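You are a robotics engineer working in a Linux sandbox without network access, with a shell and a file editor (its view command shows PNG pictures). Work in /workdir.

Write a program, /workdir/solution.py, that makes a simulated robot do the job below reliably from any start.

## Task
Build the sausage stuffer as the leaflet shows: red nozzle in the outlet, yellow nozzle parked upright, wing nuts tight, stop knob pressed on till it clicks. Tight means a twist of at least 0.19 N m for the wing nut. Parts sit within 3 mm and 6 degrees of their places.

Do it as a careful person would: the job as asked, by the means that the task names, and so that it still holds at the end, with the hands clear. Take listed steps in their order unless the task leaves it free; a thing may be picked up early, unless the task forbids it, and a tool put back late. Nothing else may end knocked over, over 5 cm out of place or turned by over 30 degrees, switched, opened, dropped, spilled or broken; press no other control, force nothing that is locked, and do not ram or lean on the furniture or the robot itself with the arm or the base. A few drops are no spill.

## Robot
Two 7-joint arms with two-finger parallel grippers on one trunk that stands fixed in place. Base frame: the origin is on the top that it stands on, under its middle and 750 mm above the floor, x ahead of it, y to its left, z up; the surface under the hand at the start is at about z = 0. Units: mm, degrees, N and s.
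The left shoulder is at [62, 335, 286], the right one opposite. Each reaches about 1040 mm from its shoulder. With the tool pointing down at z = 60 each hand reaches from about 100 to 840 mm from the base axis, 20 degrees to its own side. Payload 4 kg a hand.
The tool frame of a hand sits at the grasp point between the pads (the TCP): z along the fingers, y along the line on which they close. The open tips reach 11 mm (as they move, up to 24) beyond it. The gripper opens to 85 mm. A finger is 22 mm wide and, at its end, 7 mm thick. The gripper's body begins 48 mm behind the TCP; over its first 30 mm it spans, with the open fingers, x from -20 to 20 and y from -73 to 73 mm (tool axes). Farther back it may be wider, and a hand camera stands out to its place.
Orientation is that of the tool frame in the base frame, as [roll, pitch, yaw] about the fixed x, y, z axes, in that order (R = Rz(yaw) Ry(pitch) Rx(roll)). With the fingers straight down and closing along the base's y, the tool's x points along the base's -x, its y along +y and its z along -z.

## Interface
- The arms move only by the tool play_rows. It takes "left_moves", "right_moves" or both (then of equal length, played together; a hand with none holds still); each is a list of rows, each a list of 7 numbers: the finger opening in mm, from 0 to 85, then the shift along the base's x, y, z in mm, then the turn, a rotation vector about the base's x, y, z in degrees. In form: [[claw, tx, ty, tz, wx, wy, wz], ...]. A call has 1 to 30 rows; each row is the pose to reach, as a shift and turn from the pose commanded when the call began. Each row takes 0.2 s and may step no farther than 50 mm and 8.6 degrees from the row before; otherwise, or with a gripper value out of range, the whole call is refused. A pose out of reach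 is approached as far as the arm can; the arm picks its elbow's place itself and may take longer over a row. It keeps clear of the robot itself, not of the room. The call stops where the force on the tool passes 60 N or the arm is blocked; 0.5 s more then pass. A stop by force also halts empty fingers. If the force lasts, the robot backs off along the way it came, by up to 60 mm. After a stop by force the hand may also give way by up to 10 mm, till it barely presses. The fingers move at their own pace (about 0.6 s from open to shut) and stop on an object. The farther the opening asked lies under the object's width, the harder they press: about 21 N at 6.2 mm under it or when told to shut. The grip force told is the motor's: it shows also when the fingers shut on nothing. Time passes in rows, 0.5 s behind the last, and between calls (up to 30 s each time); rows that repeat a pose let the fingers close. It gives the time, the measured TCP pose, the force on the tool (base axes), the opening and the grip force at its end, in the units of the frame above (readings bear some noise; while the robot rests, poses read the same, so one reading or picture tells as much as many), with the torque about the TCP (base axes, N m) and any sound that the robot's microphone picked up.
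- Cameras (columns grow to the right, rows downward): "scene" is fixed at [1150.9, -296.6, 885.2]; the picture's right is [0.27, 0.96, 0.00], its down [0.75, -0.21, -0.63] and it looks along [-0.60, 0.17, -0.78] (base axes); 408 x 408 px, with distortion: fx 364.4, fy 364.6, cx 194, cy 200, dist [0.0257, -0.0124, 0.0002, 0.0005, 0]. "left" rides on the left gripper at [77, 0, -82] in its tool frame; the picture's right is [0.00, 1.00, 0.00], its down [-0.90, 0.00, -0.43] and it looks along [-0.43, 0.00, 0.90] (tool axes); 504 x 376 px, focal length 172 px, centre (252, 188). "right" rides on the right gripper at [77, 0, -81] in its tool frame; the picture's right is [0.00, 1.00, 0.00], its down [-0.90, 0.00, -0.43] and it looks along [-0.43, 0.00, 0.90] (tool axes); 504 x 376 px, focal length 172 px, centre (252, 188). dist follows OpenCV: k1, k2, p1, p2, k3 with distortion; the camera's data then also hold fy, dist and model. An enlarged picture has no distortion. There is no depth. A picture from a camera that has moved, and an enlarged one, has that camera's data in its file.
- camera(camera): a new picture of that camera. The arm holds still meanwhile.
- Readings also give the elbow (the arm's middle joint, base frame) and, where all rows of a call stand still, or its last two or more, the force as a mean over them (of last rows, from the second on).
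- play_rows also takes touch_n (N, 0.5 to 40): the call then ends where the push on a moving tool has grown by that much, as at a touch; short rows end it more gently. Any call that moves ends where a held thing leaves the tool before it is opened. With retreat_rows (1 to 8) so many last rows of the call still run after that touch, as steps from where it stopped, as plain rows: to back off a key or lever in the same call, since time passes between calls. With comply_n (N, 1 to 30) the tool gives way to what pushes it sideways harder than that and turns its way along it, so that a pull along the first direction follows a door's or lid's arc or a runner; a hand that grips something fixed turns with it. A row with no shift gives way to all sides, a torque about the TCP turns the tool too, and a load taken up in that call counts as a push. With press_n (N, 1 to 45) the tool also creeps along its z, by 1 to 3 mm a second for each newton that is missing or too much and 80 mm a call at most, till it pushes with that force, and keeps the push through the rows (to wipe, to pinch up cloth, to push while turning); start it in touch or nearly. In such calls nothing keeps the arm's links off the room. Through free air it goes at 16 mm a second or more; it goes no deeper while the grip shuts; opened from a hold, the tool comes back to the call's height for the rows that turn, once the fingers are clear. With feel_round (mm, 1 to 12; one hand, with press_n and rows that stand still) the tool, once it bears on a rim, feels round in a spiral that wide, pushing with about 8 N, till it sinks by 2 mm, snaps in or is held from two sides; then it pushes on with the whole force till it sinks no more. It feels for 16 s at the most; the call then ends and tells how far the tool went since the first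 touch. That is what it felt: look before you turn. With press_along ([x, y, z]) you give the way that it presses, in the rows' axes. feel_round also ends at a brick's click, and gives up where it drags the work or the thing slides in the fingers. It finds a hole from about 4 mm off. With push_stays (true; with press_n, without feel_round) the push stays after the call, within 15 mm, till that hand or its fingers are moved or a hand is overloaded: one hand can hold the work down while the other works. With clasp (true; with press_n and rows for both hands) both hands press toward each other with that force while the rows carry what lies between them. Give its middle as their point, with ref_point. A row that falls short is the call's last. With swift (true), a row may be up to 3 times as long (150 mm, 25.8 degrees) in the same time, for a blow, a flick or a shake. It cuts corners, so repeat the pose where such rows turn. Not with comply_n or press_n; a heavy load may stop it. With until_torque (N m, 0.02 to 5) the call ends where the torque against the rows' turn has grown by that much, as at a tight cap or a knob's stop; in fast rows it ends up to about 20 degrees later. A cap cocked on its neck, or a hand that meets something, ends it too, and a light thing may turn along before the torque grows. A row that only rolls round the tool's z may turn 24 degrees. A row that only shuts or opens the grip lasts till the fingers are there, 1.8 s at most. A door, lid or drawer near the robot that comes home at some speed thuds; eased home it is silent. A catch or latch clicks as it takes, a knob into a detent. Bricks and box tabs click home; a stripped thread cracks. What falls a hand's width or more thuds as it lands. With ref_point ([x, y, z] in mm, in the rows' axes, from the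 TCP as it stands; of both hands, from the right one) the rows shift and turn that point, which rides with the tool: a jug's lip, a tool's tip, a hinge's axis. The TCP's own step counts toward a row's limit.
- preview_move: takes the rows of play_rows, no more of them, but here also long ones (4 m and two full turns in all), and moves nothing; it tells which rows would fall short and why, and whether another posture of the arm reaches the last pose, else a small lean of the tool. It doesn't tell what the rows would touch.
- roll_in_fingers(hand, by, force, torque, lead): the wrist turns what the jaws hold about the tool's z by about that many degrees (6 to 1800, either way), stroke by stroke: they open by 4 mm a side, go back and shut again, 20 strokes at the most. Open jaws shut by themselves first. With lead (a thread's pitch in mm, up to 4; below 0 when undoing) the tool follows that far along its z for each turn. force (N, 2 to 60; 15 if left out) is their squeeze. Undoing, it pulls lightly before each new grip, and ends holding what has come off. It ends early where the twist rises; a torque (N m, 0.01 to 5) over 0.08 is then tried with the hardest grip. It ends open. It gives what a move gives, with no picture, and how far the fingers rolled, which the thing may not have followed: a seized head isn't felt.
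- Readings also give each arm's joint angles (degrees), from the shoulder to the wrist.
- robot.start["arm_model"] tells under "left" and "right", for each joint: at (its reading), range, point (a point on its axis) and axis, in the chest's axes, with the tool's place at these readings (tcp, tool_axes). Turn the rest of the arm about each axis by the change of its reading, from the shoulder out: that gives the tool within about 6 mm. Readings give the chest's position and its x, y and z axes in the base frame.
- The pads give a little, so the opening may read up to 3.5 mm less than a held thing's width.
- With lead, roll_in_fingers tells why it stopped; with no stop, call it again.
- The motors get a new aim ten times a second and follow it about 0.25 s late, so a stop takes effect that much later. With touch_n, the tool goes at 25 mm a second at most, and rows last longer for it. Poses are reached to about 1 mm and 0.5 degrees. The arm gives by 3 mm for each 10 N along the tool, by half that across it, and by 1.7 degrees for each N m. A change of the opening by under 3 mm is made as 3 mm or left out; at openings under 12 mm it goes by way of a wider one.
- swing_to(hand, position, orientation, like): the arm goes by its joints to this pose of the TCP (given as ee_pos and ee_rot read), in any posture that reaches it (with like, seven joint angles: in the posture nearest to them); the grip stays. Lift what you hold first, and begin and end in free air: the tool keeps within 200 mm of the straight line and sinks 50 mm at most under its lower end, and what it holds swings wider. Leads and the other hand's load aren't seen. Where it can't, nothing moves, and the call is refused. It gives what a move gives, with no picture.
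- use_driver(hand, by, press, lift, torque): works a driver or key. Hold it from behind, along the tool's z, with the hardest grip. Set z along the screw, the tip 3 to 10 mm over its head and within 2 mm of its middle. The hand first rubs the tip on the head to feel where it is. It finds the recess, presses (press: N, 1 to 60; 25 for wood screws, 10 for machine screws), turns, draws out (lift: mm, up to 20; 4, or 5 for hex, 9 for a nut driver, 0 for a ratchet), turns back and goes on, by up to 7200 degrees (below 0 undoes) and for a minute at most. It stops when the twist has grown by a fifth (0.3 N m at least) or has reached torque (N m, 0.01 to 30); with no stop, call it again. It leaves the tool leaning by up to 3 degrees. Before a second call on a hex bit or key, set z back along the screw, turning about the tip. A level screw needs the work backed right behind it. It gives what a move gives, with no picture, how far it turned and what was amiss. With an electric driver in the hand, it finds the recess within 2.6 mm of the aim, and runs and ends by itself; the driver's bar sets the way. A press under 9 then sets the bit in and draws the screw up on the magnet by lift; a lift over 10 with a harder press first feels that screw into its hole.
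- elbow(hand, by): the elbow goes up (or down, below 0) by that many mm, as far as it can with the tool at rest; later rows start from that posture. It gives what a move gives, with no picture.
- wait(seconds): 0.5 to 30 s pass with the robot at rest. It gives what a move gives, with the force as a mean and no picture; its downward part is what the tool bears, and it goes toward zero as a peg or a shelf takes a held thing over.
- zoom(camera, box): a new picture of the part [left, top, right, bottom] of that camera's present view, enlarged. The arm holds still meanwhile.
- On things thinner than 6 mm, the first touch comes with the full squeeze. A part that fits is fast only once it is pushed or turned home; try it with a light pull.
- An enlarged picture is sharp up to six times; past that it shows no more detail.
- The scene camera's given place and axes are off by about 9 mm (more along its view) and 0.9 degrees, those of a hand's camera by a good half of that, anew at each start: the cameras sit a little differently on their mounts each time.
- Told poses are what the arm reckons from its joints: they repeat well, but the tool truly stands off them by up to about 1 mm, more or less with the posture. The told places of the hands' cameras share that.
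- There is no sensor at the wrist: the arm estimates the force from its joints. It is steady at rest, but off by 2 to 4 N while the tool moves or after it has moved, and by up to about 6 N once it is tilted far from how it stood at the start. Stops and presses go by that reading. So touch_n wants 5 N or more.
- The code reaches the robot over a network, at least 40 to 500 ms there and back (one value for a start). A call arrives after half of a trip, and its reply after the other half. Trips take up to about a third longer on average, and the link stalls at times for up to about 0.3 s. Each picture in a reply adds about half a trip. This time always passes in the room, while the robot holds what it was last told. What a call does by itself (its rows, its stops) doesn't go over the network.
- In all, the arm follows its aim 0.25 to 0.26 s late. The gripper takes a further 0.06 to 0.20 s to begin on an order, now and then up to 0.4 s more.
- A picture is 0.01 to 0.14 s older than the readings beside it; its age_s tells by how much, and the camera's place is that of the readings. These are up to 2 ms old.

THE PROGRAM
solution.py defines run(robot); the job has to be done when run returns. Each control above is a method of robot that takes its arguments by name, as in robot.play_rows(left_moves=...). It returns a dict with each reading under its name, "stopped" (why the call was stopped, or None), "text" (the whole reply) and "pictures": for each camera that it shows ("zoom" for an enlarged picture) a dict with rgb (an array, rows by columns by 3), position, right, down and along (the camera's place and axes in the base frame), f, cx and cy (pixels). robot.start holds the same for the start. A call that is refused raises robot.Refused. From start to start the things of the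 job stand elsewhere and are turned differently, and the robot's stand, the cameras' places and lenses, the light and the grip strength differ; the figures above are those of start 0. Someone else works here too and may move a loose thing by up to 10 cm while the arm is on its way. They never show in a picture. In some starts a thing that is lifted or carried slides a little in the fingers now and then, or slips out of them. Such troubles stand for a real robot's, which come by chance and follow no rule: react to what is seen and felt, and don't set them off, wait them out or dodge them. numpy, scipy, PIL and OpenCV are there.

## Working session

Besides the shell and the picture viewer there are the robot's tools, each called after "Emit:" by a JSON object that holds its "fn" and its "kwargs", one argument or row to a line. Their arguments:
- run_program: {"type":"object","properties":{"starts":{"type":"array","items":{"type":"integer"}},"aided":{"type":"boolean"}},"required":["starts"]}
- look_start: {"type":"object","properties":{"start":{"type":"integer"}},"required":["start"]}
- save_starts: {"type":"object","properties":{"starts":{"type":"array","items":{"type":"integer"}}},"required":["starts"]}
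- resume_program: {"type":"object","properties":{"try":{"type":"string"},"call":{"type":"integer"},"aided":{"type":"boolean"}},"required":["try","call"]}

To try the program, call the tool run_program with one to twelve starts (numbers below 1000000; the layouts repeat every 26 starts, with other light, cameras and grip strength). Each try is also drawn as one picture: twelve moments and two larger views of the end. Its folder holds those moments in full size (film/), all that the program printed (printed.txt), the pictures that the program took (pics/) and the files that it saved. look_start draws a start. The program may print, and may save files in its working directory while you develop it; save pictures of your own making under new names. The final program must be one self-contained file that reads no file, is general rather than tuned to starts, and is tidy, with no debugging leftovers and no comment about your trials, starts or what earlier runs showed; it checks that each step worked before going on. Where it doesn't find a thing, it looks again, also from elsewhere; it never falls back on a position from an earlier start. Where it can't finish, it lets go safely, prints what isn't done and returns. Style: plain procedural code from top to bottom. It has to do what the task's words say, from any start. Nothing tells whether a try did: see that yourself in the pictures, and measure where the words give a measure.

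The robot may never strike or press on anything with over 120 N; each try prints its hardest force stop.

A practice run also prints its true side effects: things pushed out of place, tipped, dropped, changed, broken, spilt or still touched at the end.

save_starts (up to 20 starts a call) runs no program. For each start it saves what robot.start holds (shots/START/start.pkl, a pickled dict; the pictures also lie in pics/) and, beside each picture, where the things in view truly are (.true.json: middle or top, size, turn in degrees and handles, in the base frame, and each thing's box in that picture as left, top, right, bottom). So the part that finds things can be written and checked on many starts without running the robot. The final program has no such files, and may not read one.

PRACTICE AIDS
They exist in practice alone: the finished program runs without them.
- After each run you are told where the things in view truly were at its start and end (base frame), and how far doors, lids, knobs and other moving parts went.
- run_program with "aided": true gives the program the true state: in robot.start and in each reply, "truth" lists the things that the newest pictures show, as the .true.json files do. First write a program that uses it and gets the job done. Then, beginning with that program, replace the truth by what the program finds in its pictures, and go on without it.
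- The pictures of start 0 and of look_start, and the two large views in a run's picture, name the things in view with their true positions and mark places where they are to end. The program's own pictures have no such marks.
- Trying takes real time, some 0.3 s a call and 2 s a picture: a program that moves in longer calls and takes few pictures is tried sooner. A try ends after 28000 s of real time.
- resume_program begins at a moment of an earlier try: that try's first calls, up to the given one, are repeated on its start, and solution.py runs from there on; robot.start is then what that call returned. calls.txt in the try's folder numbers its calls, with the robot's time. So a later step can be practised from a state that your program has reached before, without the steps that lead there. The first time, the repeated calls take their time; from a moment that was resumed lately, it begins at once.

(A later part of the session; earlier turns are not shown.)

```bash
cd /workdir && ls && wc -l src/*.py && cat build.py && cat src/geo.py src/parts.py
```

```text
bedP.pkl
bedP2.pkl
body.py
build.py
cal009.pkl
kin0.py
lib0.py
m2.py
m3.py
m_bed.py
m_fin.py
m_parts.py
mfit.py
mont.py
mrun.py
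nt.sh
off.py
pics
runs
shots
solution.py
src
start0
t.py
t2.py
t3.py
t4.py
t5.py
t6.py
t7.py
t8.py
tr.py
  295 src/arm.py
   52 src/dbg.py
   80 src/ex0.py
  186 src/ex1.py
  158 src/ex2.py
   18 src/ex3.py
  212 src/find.py
  257 src/geo.py
  128 src/grip.py
  134 src/parts.py
  223 src/scene.py
  210 src/see.py
 1953 total
# python3 build.py "geo parts ..." [checkpoint.pkl ...]
import sys,base64,zlib,pickle,os
s=''.join(open(f'/workdir/src/{f}.py').read() for f in sys.argv[1].split())
blobs={}
for f in sys.argv[2:]:
    raw=open(f,'rb').read(); n=pickle.loads(raw)[3]
    t=[float(l.split()[1]) for l in open(os.path.dirname(f)+'/calls.txt') if l.split()[0]==str(n)][0]
    blobs[t]=base64.b64encode(zlib.compress(raw)).decode(); print(f,'resume call',n,t)
if 'dbg' in sys.argv[1]: s+='\nBLOB=%r\n'%blobs
if 'dbg' not in sys.argv[1]: s=''.join(l for l in s.splitlines(True) if not l.rstrip().endswith('# dev'))
compile(s,'solution.py','exec'); open('/workdir/solution.py','w').write(s)
from functools import lru_cache
from itertools import product

import cv2
import numpy as np
from scipy.spatial.transform import Rotation

X, Y, Z = np.eye(3)


# ---------------------------------------------------------------- poses (4 x 4, mm, degrees)

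def shift(x=0.0, y=0.0, z=0.0):
    T = np.eye(4)
    T[:3, 3] = x, y, z
    return T


def turn(x=0.0, y=0.0, z=0.0):
    T = np.eye(4)
    T[:3, :3] = cv2.Rodrigues(np.radians(np.array([x, y, z], float)))[0]
    return T


def inv(T):
    return np.linalg.inv(T)


def apply(T, points):
    return np.asarray(points, float) @ T[:3, :3].T + T[:3, 3]


def rotvec(T):
    return Rotation.from_matrix(T[:3, :3]).as_rotvec(degrees=True)


def norm(v):
    return np.linalg.norm(v, axis=-1)


def unit(v):
    return v / np.maximum(norm(v), 1e-9)[..., None]


def heading(v):
    return np.degrees(np.arctan2(v[1], v[0]))


def wrap(angle):
    return (angle + 180) % 360 - 180


def angle_between(a, b):
    return np.degrees(np.arccos(np.clip(unit(a) @ unit(b), -1, 1)))


def tip_onto(a, b):
    """The smallest turn that takes the direction a to b."""
    return turn(*unit(np.cross(a, b) + 1e-9 * np.cross(a, [0.6, 0.8, 0])) * angle_between(a, b))


def about(point, T):
    return shift(*point) @ T @ shift(*-np.asarray(point))


# ---------------------------------------------------------------- shapes

def solid(kind, outline, place, depth=0.0, colour=None):
    """A body: an outline of (r, z) turned round z, or an outline of (x, y) drawn out along z."""
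    outline = np.array(outline, float)
    x, y = outline.T
    if x @ np.roll(y, -1) < y @ np.roll(x, -1):
        outline = outline[::-1]
    if kind == "lathe":
        bounds = [(-x.max(), -x.max(), y.min()), (x.max(), x.max(), y.max())]
    else:
        bounds = [(x.min(), y.min(), -depth / 2), (x.max(), y.max(), depth / 2)]
    corners = apply(place, list(product(*np.transpose(bounds))))
    return dict(kind=kind, outline=outline, place=place, back=inv(place), depth=depth, colour=colour,
                bounds=np.array(bounds), corners=corners)


def lathe(outline, place=np.eye(4), colour=None):
    return solid("lathe", outline, place, colour=colour)


def tube(inner, outer, low, high, place=np.eye(4), colour=None):
    return lathe([(inner, low), (outer, low), (outer, high), (inner, high)], place, colour)


def prism(outline, depth, place=np.eye(4), colour=None):
    return solid("prism", outline, place, depth, colour)


def box(x0, x1, y0, y1, z0, z1, colour=None):
    return prism([(x0, y0), (x1, y0), (x1, y1), (x0, y1)], abs(z1 - z0), shift(z=(z0 + z1) / 2), colour)


def outline_distance(body, q):
    """Signed distance of plane points from a body's outline, read from a table that is made at first use."""
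    if "table" not in body:
        outline = body["outline"].copy()
        if body["kind"] == "lathe":
            outline[outline[:, 0] == 0, 0] = -9
        low = outline.min(0) - 8
        cell = max(0.1, np.ptp(outline, axis=0).max() / 1200)
        mask = np.zeros(((outline.max(0) + 8 - low) / cell).astype(int)[::-1] + 1, np.uint8)
        cv2.fillPoly(mask, [np.round((outline - low) / cell * 16).astype(np.int32)], 1, shift=4)
        table = cv2.distanceTransform(1 - mask, cv2.DIST_L2, 5) - cv2.distanceTransform(mask, cv2.DIST_L2, 5)
        body["table"] = (table + mask) * cell, low, cell
    table, low, cell = body["table"]
    col, row = (q[0] - low[0]) / cell, (q[1] - low[1]) / cell
    c, r = np.clip(col, 0, table.shape[1] - 1), np.clip(row, 0, table.shape[0] - 1)
    near = table[(r + 0.5).astype(int), (c + 0.5).astype(int)]
    far = np.hypot(col - c, row - r) * cell
    return np.where(far > 0, np.maximum(far + 8, np.hypot(far, near)), near)


def body_distance(body, local):
    x, y, z = np.moveaxis(local, -1, 0)
    if body["kind"] == "lathe":
        return outline_distance(body, (np.hypot(x, y), z))
    a, b = outline_distance(body, (x, y)), np.abs(z) - body["depth"] / 2
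    return np.where((a > 0) & (b > 0), np.hypot(a, b), np.maximum(a, b))


def distance(shape, points):
    """Signed distance of points (in the shape's frame) from a list of bodies."""
    return np.min([body_distance(body, apply(body["back"], points)) for body in shape], axis=0)


def corners(shape, T):
    return apply(T, np.concatenate([body["corners"] for body in shape]))


def hull_points(body):
    if "hull" not in body:
        if body["kind"] == "lathe":
            local = [(r * np.cos(t), r * np.sin(t), z) for r, z in body["outline"] for t in np.arange(24) * np.pi / 12]
        else:
            local = [(x, y, z * body["depth"]) for x, y in body["outline"] for z in (-0.5, 0.5)]
        body["hull"] = apply(body["place"], local)
    return body["hull"]


def body_edges(body, eye, round_count, line_count):
    """Points along the creases and the contour of a body: place, direction, length, and whether they can show."""
    e = apply(body["back"], eye)
    a = body["outline"]
    b = np.roll(a, -1, 0)
    normal = unit(b - a)[:, ::-1] * [1, -1]
    before = np.roll(normal, 1, 0)
    sharp = (normal * before).sum(1) < 0.87
    share = (np.arange(line_count) + 0.5) / line_count
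    out = []

    def line(p, q, shows):
        out.append((p + share[:, None] * (q - p), np.tile(unit(q - p), (line_count, 1)),
                    np.full(line_count, norm(q - p) / line_count), np.full(line_count, shows)))

    if body["kind"] == "lathe":
        angles = np.arange(round_count) * 2 * np.pi / round_count
        radial = np.column_stack([np.cos(angles), np.sin(angles), 0 * angles])
        along = np.cross(Z, radial)
        for i, (r, z) in enumerate(a):
            if r > 0:
                sight = np.column_stack([radial @ e - r, np.full(round_count, e[2] - z)])
                one, two = sight @ normal[i] > 0, sight @ before[i] > 0
                out.append((r * radial + z * Z, along, np.full(round_count, 2 * np.pi * r / round_count),
                            (one | two) if sharp[i] else (one != two)))
            if normal[i, 0] > 0.3:
                cos = (r - (e[2] - z) * normal[i, 1] / normal[i, 0]) / max(np.hypot(e[0], e[1]), 1e-6)
                for side in (-1, 1):
                    t = np.arctan2(e[1], e[0]) + side * np.arccos(np.clip(cos, -1, 1))
                    way = np.array([np.cos(t), np.sin(t), 0])
                    line(r * way + z * Z, b[i, 0] * way + b[i, 1] * Z, abs(cos) < 1)
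    else:
        half = body["depth"] / 2
        for i in range(len(a)):
            one, two = (e[:2] - a[i]) @ normal[i] > 0, (e[:2] - a[i]) @ before[i] > 0
            line(np.r_[a[i], -half], np.r_[a[i], half], (one or two) if sharp[i] else (one != two))
            for z in (-half, half):
                line(np.r_[a[i], z], np.r_[b[i], z], one or (e[2] - z) * z > 0)
    points, ways, lengths, shows = (np.concatenate(column) for column in zip(*out))
    return apply(body["place"], points), ways @ body["place"][:3, :3].T, lengths, shows


def shape_edges(shape, eye, round_count=48, line_count=10):
    return [np.concatenate(column) for column in zip(*(body_edges(body, eye, round_count, line_count) for body in shape))]


def hidden(points, eye, screens):
    """Which points are hidden from the eye by screens, a list of (shape, pose)."""
    covered = np.zeros(len(points), bool)
    way, length = unit(eye - points), norm(eye - points)
    for shape, T in screens:
        back = inv(T)
        for body in shape:
            B = body["back"] @ back
            start, along = apply(B, points), way @ B[:3, :3].T + 1e-9
            one, two = (body["bounds"][0] - start) / along, (body["bounds"][1] - start) / along
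            near = np.maximum(np.minimum(one, two).max(1), 0.6)
            far = np.minimum(np.maximum(one, two).min(1), length - 30)
            i = np.flatnonzero((far > near + 0.3) & ~covered)
            if len(i):
                count = int(np.clip((far - near)[i].max() / 1.5, 6, 60))
                steps = near[i, None] + (far - near)[i, None] * (np.arange(count) + 0.5) / count
                covered[i] = (body_distance(body, start[i, None] + steps[..., None] * along[i, None]) < -0.25).any(1)
    return covered


# ---------------------------------------------------------------- pictures

def project(pic, points):
    """Pixel places of base points, and their depths."""
    local = apply(inv(pic["pose"]), points)
    depth = np.maximum(local[..., 2], 1.0)
    return local[..., :2] / depth[..., None] * pic["f"] + pic["centre"], depth


def sample(image, pixels):
    flat = np.asarray(pixels, np.float32).reshape(-1, 2)
    padded = np.zeros((-(-len(flat) // 1024) * 1024 + 1024, 2), np.float32)
    padded[:len(flat)] = flat
    values = cv2.remap(image, padded.reshape(-1, 1024, 2), None, cv2.INTER_LINEAR, borderMode=cv2.BORDER_REPLICATE)
    return values.reshape(len(padded), -1)[:len(flat)].reshape(pixels.shape[:-1] + image.shape[2:])


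def inside(pic, pixels, rim=2):
    height, width = pic["rgb"].shape[:2]
    return ((pixels >= rim) & (pixels <= [width - 1 - rim, height - 1 - rim])).all(-1)


def edge_profile(pic, pixels, normals, reach):
    """Strength (0 to 1) of the edges met along each normal, with the offsets in pixels at which it is read."""
    pitch = max(0.5, reach / 16)
    offsets = np.arange(-np.ceil(reach / pitch) - 3, np.ceil(reach / pitch) + 4) * pitch
    blur = max(0.7, round(pitch * 0.8))
    if blur not in pic["blurred"]:
        pic["blurred"][blur] = cv2.GaussianBlur(np.log(pic["rgb"].astype(np.float32) + 14), (0, 0), blur)
    across = pixels[:, None] + offsets[:, None] * normals[:, None]
    along = (normals[:, ::-1] * [1, -1])[:, None] * max(1.5, blur)
    values = sum(sample(pic["blurred"][blur], across + k * along) for k in (-2, -1, 0, 1, 2)) / 5
    slope = (values[:, 2:] - values[:, :-2]) / (2 * pitch) * (blur + 0.6)
    grey = slope.mean(-1)
    return np.sqrt(grey ** 2 + 3 * ((slope - grey[..., None]) ** 2).mean(-1)), offsets[1:-1]


def match_edges(pic, pixels, normals, spread):
    """For each model point the offset of the likely picture edge along its normal, and how sure that is."""
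    strength, offsets = edge_profile(pic, pixels, normals, 2.5 * spread + 1)
    left, mid, right = strength[:, :-2], strength[:, 1:-1], strength[:, 2:]
    peak = (mid > left) & (mid >= right)
    place = offsets[1:-1] + (offsets[1] - offsets[0]) * (left - right) / np.minimum(2 * (left - 2 * mid + right), -1e-9) * peak
    weight = peak * mid ** 3 / (mid ** 3 + 0.03 ** 3) * (0.5 + np.minimum(mid, 0.25) * 2) * np.exp(-0.5 * (place / spread) ** 2)
    total = (weight ** 2).sum(1) + 1e-9
    return (weight ** 2 * place).sum(1) / total, weight.max(1)


# ---------------------------------------------------------------- the parts, each in its own frame

ALONG_X = turn(y=90)
ROD_Y, ROD_TOP, BOARD_THICK = 66.0, 200.6, 12.0
OUTLET_X, OUTLET_Z = 85.1, 35.0


def mirrored(half):
    return half + [(-x, y) for x, y in half[::-1]]


def nozzle(outer, inner, colour):
    return [lathe([(8.7, 0), (10.3, 0), (11.9, 1.5), (11.9, 25.2), (16.9, 25.2), (16.9, 29.4), (11.8, 29.4), (11.8, 38),
                   (outer, 60), (outer, 115), (inner, 115), (inner, 60), (8.7, 38)], colour=colour)]


def both_sides(make):
    return [body for side in (-1, 1) for body in make(side)]


UPRIGHT_PLATE = turn(z=90) @ turn(x=90)
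SHAPES = {
    "bed": [box(-59.6, 101.4, -84.6, 84.6, 0, 11, "green"), tube(0, 46, 11, 49, colour="green"),
            lathe([(0, 49), (36.35, 49), (36.35, 58.6), (34.3, 62.2), (0, 62.2)]), tube(0, 11.9, 62.15, 62.25),
            lathe([(11.9, 44.5), (20.1, 44.5), (20.1, OUTLET_X), (13.8, OUTLET_X), (11.9, OUTLET_X - 2)],
                  shift(z=OUTLET_Z) @ ALONG_X, "green"),
            tube(12.6, 16.7, 11, 27, shift(72.5, -60.2), "green")]
    + both_sides(lambda s: [tube(0, 7.8, 11, 17, shift(y=s * ROD_Y), "green"),
                            box(78.6, 99.7, s * 25.1, s * 29.8, 11, 49.1, "green"),
                            box(95.7, 99.7, s * 18.7, s * 25.1, 11, 49.1, "green"),
                            lathe([(0, 17), (3.9, 17), (3.9, ROD_TOP - 1.2), (3.1, ROD_TOP), (0, ROD_TOP)],
                                  shift(y=s * ROD_Y))]),
    "board": [box(-430, 450, -215, 125, -BOARD_THICK, 0)],
    "holders": [box(-392, -385, -95, 12, 0, 8), box(-356, -349, -95, 12, 0, 8), tube(13, 19, 0, 14, shift(184, -161)),
                box(100, 106, -198, -142, 0, 16), box(111, 117, -198, -142, 0, 16),
                box(278, 286, -173, -138, 0, 14), box(365, 373, -173, -138, 0, 14),
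                tube(0, 6, 0, 8, shift(-125, -170)), tube(0, 3.3, 8, 17, shift(-125, -170)),
                tube(0, 6, 0, 8, shift(-70, -170)), tube(0, 3.3, 8, 17, shift(-70, -170))],
    "leaflet": [prism([(-96.5, 0), (96.5, 0), (54, 265)], 420, UPRIGHT_PLATE, "grey")],
    "gasket": [tube(37, 43, 0, 6, colour="red")],
    "barrel": [tube(37.75, 40.1, 0, 120.2, colour="black")],
    "piston": [lathe([(0, 0), (35, 0), (36.3, 2.5), (36.2, 14.9), (0, 14.9)], colour="white"),
               lathe([(0, 14.9), (5.85, 14.9), (5.85, 181), (4.4, 184.1), (0, 184.1)])],
    "head": [tube(6.5, 36, 0, 6), tube(6.5, 46, 6, 16, colour="green"),
             lathe([(6.5, 16), (21, 16), (21, 49), (19, 52), (6.5, 52)], colour="green"),
             lathe([(0, 15), (14, 15), (14, 30), (9.2, 34), (9.2, 54), (0, 54)], shift(z=34) @ turn(y=-90), "green"),
             lathe([(0, 54), (5.9, 54), (5.9, 84.4), (5, 85.6), (0, 85.6)], shift(z=34) @ turn(y=-90))]
    + both_sides(lambda s: [tube(4.45, 13, 6, 16, shift(y=s * ROD_Y), "green"),
                            box(-11, 11, s * 43, s * 60, 6, 16, "green")]),
    "washer": [tube(4.5, 11.5, 0, 4, colour="black")],
    "nut": [tube(4.3, 9, 0, 12, colour="brass")]
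    + both_sides(lambda s: [prism([(s * 8, 2.6), (s * 16, 7), (s * 19, 17), (s * 16, 21), (s * 11, 20), (s * 7, 12)],
                                  4, UPRIGHT_PLATE, "brass")]),
    "knob": [lathe([(6, 0), (13, 0), (13, 19.5), (10, 25), (5, 27.2), (0, 28), (0, 11.3), (6, 11.3)], colour="black")],
    "crank": [lathe([(6.4, 1.5), (7.5, 0), (13, 0), (13, 30.2), (6.4, 30.2)], colour="green"),
              box(9, 75.7, -7.7, 7.7, 23.4, 28.9, "green"),
              lathe([(0, 29), (7.8, 29), (12.5, 44), (12.5, 82), (8.6, 90), (0, 90)], shift(70))],
    "red nozzle": nozzle(10.25, 8.4, "red"),
    "yellow nozzle": nozzle(6.4, 4.5, "yellow"),
    "fork": [prism(mirrored([(13, 36), (13, 3), (15.5, 0), (21.5, 0), (24, 3), (24, 46), (13, 46), (13, 66), (10, 70)]), 4, UPRIGHT_PLATE, "brass")],
}
ROUND = ("gasket", "barrel", "piston", "washer", "knob", "red nozzle", "yellow nozzle")
SMALL = ("washer", "nut", "knob")


def surface(shape, spacing):
    """Points spread over a shape's skin, with the colour of each."""
    points, colours = [], []
    for body in shape:
        a = body["outline"]
        rim = np.concatenate([np.linspace(p, q, int(norm(q - p) / spacing) + 1, endpoint=False)
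                              for p, q in zip(a, np.roll(a, -1, 0))])
        if body["kind"] == "lathe":
            local = [(r * np.cos(t), r * np.sin(t), z) for r, z in rim
                     for t in np.linspace(0, 2 * np.pi, 4 * int(np.pi / 2 * r / spacing + 1), endpoint=False)]
        else:
            half = body["depth"] / 2
            grid = np.stack(np.meshgrid(*(np.arange(lo + spacing / 2, hi, spacing) for lo, hi in zip(a.min(0), a.max(0)))))
            cap = grid[:, outline_distance(body, grid) < 0].T
            local = [(x, y, z) for z in np.linspace(-half, half, int(2 * half / spacing) + 2) for x, y in rim]
            local += [(x, y, z) for z in (-half, half) for x, y in cap]
        points.append(apply(body["place"], local))
        colours += [body["colour"] or ""] * len(local)
    points = np.concatenate(points)
    outside = distance(shape, points) > -0.6
    return points[outside], np.array(colours)[outside]


# ---------------------------------------------------------------- the hand

def tip_reach(width):
    """How far the finger tips stand beyond the TCP; they swing on links."""
    return np.sqrt(57.15 ** 2 - (width / 2 - 5.7) ** 2) - 32.5


@lru_cache(maxsize=128)
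def pad_shape(width):
    tip = tip_reach(width)
    outline = mirrored([(11, tip - 37.5)] + [(6.3 + 4.7 * np.cos(a), tip - 4.7 + 4.7 * np.sin(a))
                                            for a in np.radians([0, 22.5, 45, 67.5, 90])])
    return both_sides(lambda s: [prism(outline, 1.6, shift(y=s * (width / 2 + 0.8)) @ turn(x=90)),
                                 prism(outline, 5.0, shift(y=s * (width / 2 + 4.1)) @ turn(x=90))])


@lru_cache(maxsize=128)
def link_shape(width):
    """What lies behind the pads: finger bones, links and palm."""
    h, tip = width / 2, tip_reach(width)
    outer = max(h + 32, 66)
    return both_sides(lambda s: [
        box(-8, 8, s * (h + 6.6), s * (h + 13), tip - 42, tip - 7),
        prism([(s * (h + 1), tip - 37), (s * (h + 13), tip - 38), (s * (h + 14), tip - 47), (s * 22, -85), (s * 5, -85),
               (s * (h - 1), tip - 46)], 39, UPRIGHT_PLATE),
        prism([(s * (h + 10), tip - 41), (s * (h + 32), tip - 45), (s * outer, -72), (s * (outer - 8), -92), (s * 25, -92)],
              22, UPRIGHT_PLATE)]) + [prism(mirrored([(22, -48), (40, -76), (40, -92)]), 36, UPRIGHT_PLATE)]


WRIST_SHAPE = [lathe([(0, -78), (30, -78), (42, -100), (46, -142), (46, -340), (0, -340)]),
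               box(25, 75, -9, 9, -135, -90), box(58, 104, -17, 17, -116, -70), box(25, 84, -47, 47, -182, -146),
               box(-56, -30, -16, 16, -135, -98)]


@lru_cache(maxsize=128)
def hand_points(width):
    """Points on the hand's skin, each with the room in mm that it should keep round it."""
    skins = [(pad_shape(width), 4.5, 0.2), (link_shape(width), 7, 2.0), (WRIST_SHAPE, 14, 7.0)]
    return np.concatenate([np.insert(surface(shape, spacing)[0], 3, room, axis=1) for shape, spacing, room in skins])


@lru_cache(maxsize=None)
def skin(kind, spacing):
    return surface(SHAPES[kind], spacing)
```

```bash
cd /workdir && cat src/see.py
```

```text
# ---------------------------------------------------------------- fitting shapes to pictures

HANDS = ("left", "right")
WORLD = {}
CAMERAS = {}


def new_thing(kind, pose, hand=None, shape=None):
    """A thing's pose is in the base frame, or in the tool frame of the hand that holds it."""
    return dict(kind=kind, shape=SHAPES[kind] if shape is None else shape, pose=pose, hand=hand)


def placed(thing, tools):
    return tools[thing["hand"]] @ thing["pose"] if thing["hand"] else thing["pose"]


def bounds(thing):
    ends = corners(thing["shape"], np.eye(4))
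    return ends.min(0), ends.max(0)


def size(thing):
    return norm(np.ptp(bounds(thing), axis=0)) / 2


def aim(pic):
    pic["pose"] = pic["told"] @ CAMERAS[pic["camera"]]["pose"]
    return pic["pose"][:3, 3]


def screens_in(pic, but=()):
    """All that may hide something in a picture."""
    screens = [(thing["shape"], placed(thing, pic["tools"])) for thing in WORLD.values()
               if not any(thing is other for other in but)]
    for hand, width in pic["widths"].items():
        screens.append((pad_shape(round(width, 1)) + link_shape(round(width)), pic["tools"][hand]))
        if hand != pic["camera"]:
            screens.append((WRIST_SHAPE, pic["tools"][hand]))
    return screens


def visible_edges(pic, shape, T, screens, fine=True):
    """The edge points of a shape that a picture shows: base points, pixels, normals there, and lengths in pixels."""
    eye = pic["pose"][:3, 3]
    points, ways, lengths, shows = shape_edges(shape, apply(inv(T), eye), *((48, 10) if fine else (24, 5)))
    points, ways, lengths = points[shows], ways[shows] @ T[:3, :3].T, lengths[shows]
    world = apply(T, points)
    pixels, depth = project(pic, world)
    keep = inside(pic, pixels, 4) & (depth > 30) & (distance(shape, points) > -0.35)
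    keep[keep] = ~hidden(world[keep], eye, [(shape, T)] + screens)
    along = (project(pic, world[keep] + 0.1 * ways[keep])[0] - pixels[keep]) * 10
    return world[keep], pixels[keep], unit(along)[:, ::-1] * [1, -1], norm(along) * lengths[keep]


def nudged(T, step, centre):
    return shift(*step[:3]) @ about(centre, turn(*step[3:])) @ T


def fit(groups, pics, spreads):
    """Moves groups of things, or cameras, till the things' edges lie on those of the pictures.

    A group is (things, sigma): they move as one, by about sigma (three shifts and three turns) at most.
    The spreads, in mm, say how far from the model an edge is looked for in each round."""
    prior = 1 / np.concatenate([sigma for _, sigma in groups]).astype(float) ** 2
    moved = np.zeros(len(prior))
    for spread in spreads:
        blocks = []
        for pic in pics:
            aim(pic)
            for k, (things, _) in enumerate(groups):
                for thing in things:
                    if thing["shape"]:
                        blocks.append(fit_block(pic, thing, k, groups, spread))
        blocks = [block for block in blocks if block]
        step = np.zeros(len(prior))
        for _ in range(3):
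            H, g = np.diag(prior), -prior * (moved + step)
            for pic, pixels, normals, J, weight, reach in blocks:
                offset, sure = match_edges(pic, pixels + normals * (J @ step)[:, None], normals, reach)
                w = weight * sure
                H, g = H + (J.T * w) @ J, g + (J.T * w) @ offset
            step += np.linalg.solve(H, g)
        moved += step
        for (things, _), part in zip(groups, step.reshape(-1, 6)):
            centre = things[0]["pose"][:3, 3].copy()
            for thing in things:
                thing["pose"] = nudged(thing["pose"], part, centre)
    for pic in pics:
        aim(pic)


def fit_block(pic, thing, k, groups, spread):
    """The edge points of one thing in one picture, and how they move across their edges with each unknown."""
    if thing["kind"] == "pads" and thing["hand"] != pic["camera"]:
        return None
    screens = [] if thing["kind"] == "pads" else screens_in(pic, [thing])
    world, pixels, normals, lengths = visible_edges(pic, thing["shape"], placed(thing, pic["tools"]), screens)
    if len(world) < 5:
        return None
    local = apply(inv(pic["pose"]), world)
    pull = np.column_stack([normals, -(normals * local[:, :2]).sum(1) / local[:, 2]]) * pic["f"] / local[:, 2:]
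    pull = pull @ pic["pose"][:3, :3].T
    J = np.zeros((len(world), 6 * len(groups)))
    for i, (things, _) in enumerate(groups):
        if i == k:
            frame, sign = pic["tools"][thing["hand"]] if thing["hand"] else np.eye(4), 1
        elif things[0] is CAMERAS[pic["camera"]]:
            frame, sign = pic["told"], -1
        else:
            continue
        way = sign * pull @ frame[:3, :3]
        arm = apply(inv(frame), world) - things[0]["pose"][:3, 3]
        J[:, 6 * i:6 * i + 6] = np.column_stack([way, np.radians(np.cross(arm, way))])
    scale = pic["f"] / np.median(local[:, 2])
    weight = np.minimum(lengths / 6, 2)
    weight *= min(1, 1.2 * size(thing) / weight.sum()) / max(max(spread, 0.2) * scale, 1.2) ** 2
    return pic, pixels, normals, J, weight, max(spread * scale, 0.9)


def edge_maps(pic, blur):
    """Direction of the picture's edges as a doubled angle, weak edges counting less, smeared over blur pixels."""
    blur = max(round(2 * np.log2(max(blur, 0.7))), -1)
    if blur not in pic["edges"]:
        size = 2 ** (blur / 2)
        smooth = cv2.GaussianBlur(np.log(pic["rgb"].astype(np.float32) + 14), (0, 0), max(0.8, size / 2))
        grey = smooth.mean(-1, keepdims=True)
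        layers = np.concatenate([grey, smooth - grey], -1)
        gx, gy = (cv2.Sobel(layers, cv2.CV_32F, *order) / 8 * (max(0.8, size / 2) + 0.6) for order in ((1, 0), (0, 1)))
        xx, yy, xy = (gx * gx).sum(-1), (gy * gy).sum(-1), (gx * gy).sum(-1)
        field = np.dstack([xx - yy, 2 * xy]) / (xx + yy + 0.04 ** 2)[..., None]
        pic["edges"][blur] = cv2.GaussianBlur(field, (0, 0), size * 0.7)
    return pic["edges"][blur]


def edge_scores(pic, world, normals, lengths, shifts, blur):
    """For each shift of the edge points, the length of edge (in pixels) that the picture bears out."""
    field = sample(edge_maps(pic, blur), project(pic, world + shifts[:, None])[0])
    doubled = np.column_stack([normals[:, 0] ** 2 - normals[:, 1] ** 2, 2 * normals[:, 0] * normals[:, 1]])
    return (field * doubled).sum(-1) @ lengths


def grid(reach, step, axes=(X, Y)):
    line = np.arange(-np.ceil(reach / step), np.ceil(reach / step) + 1) * step
    steps = np.array(list(product(line, repeat=len(axes))))
    return steps[norm(steps) <= reach + step / 2] @ np.array(axes)


def scan(thing, pics, poses, shifts, step):
    """The best of some poses, each tried with all the shifts, by the edges that the pictures bear out."""
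    best = (-np.inf, thing["pose"])
    screens = [screens_in(pic, [thing]) for pic in pics]
    for T in poses:
        scores = np.zeros(len(shifts))
        for pic, in_front in zip(pics, screens):
            aim(pic)
            frame = pic["tools"][thing["hand"]] if thing["hand"] else np.eye(4)
            world, _, normals, lengths = visible_edges(pic, thing["shape"], frame @ T, in_front, False)
            if len(world):
                scale = pic["f"] / np.median(project(pic, world)[1])
                scores += edge_scores(pic, world, normals, lengths, shifts @ frame[:3, :3].T, 0.6 * step * scale)
                scores -= 0.1 * lengths.sum()
        if scores.max() > best[0]:
            best = scores.max(), shift(*shifts[np.argmax(scores)]) @ T
    return best


def narrow_down(thing, pics, reach, axes, pivot=None, axis=Z, swing=0):
    """Scans ever more finely for a thing, up to reach mm along the axes and swing degrees about an axis."""
    radius = size(thing) * 2 / 3
    pivot = apply(inv(thing["pose"]), thing["pose"][:3, 3] if pivot is None else pivot)
    while True:
        step = max(reach / (6 if len(axes) < 3 else 4), 0.35)
        count = int(min(np.ceil(swing / np.degrees(1.3 * step / radius)), 9))
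        centre = apply(thing["pose"], pivot)
        poses = [about(centre, turn(*axis * angle)) @ thing["pose"] for angle in np.linspace(-swing, swing, 2 * count + 1)]
        thing["pose"] = scan(thing, pics, poses, grid(reach, step, axes), step)[1]
        if step < 0.55:
            return
        reach, swing = 1.8 * step, 1.3 * swing / max(count, 1)


def agreement(thing, pics):
    """The share (0 to 1) of a thing's visible edges that the pictures bear out."""
    found = total = 0.0
    for pic in pics:
        aim(pic)
        screens = [] if thing["kind"] == "pads" else screens_in(pic, [thing])
        world, pixels, normals, lengths = visible_edges(pic, thing["shape"], placed(thing, pic["tools"]), screens)
        if len(world):
            scale = pic["f"] / np.median(project(pic, world)[1])
            found += edge_scores(pic, world, normals, lengths, np.zeros((1, 3)), max(0.3 * scale, 0.7))[0]
            total += lengths.sum()
    return found / max(total, 40)


def calibrate_on_pads(hand, pics):
    """A first correction of a hand camera's told place, from where it sees its own finger pads."""
    pads = new_thing("pads", np.eye(4), hand, pad_shape(round(pics[0]["widths"][hand], 1)))
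    for reach, step in ((17, 1.2), (2.5, 0.5)):
        shifts = grid(reach, step, (X, Y, 1.5 * Z))
        scores = 0
        for pic in pics:
            aim(pic)
            world, _, normals, lengths = visible_edges(pic, pads["shape"], pic["tools"][hand], [], False)
            scores = scores + edge_scores(pic, world, normals, lengths, -shifts @ pic["told"][:3, :3].T, 5 * step)
        CAMERAS[hand]["pose"] = shift(*shifts[np.argmax(scores)]) @ CAMERAS[hand]["pose"]
    fit([([CAMERAS[hand]], [2, 2, 2, 0.5, 0.5, 0.5]), ([pads], [0.05] * 6)], pics, (0.6, 0.4, 0.25, 0.15))
    return pads
```

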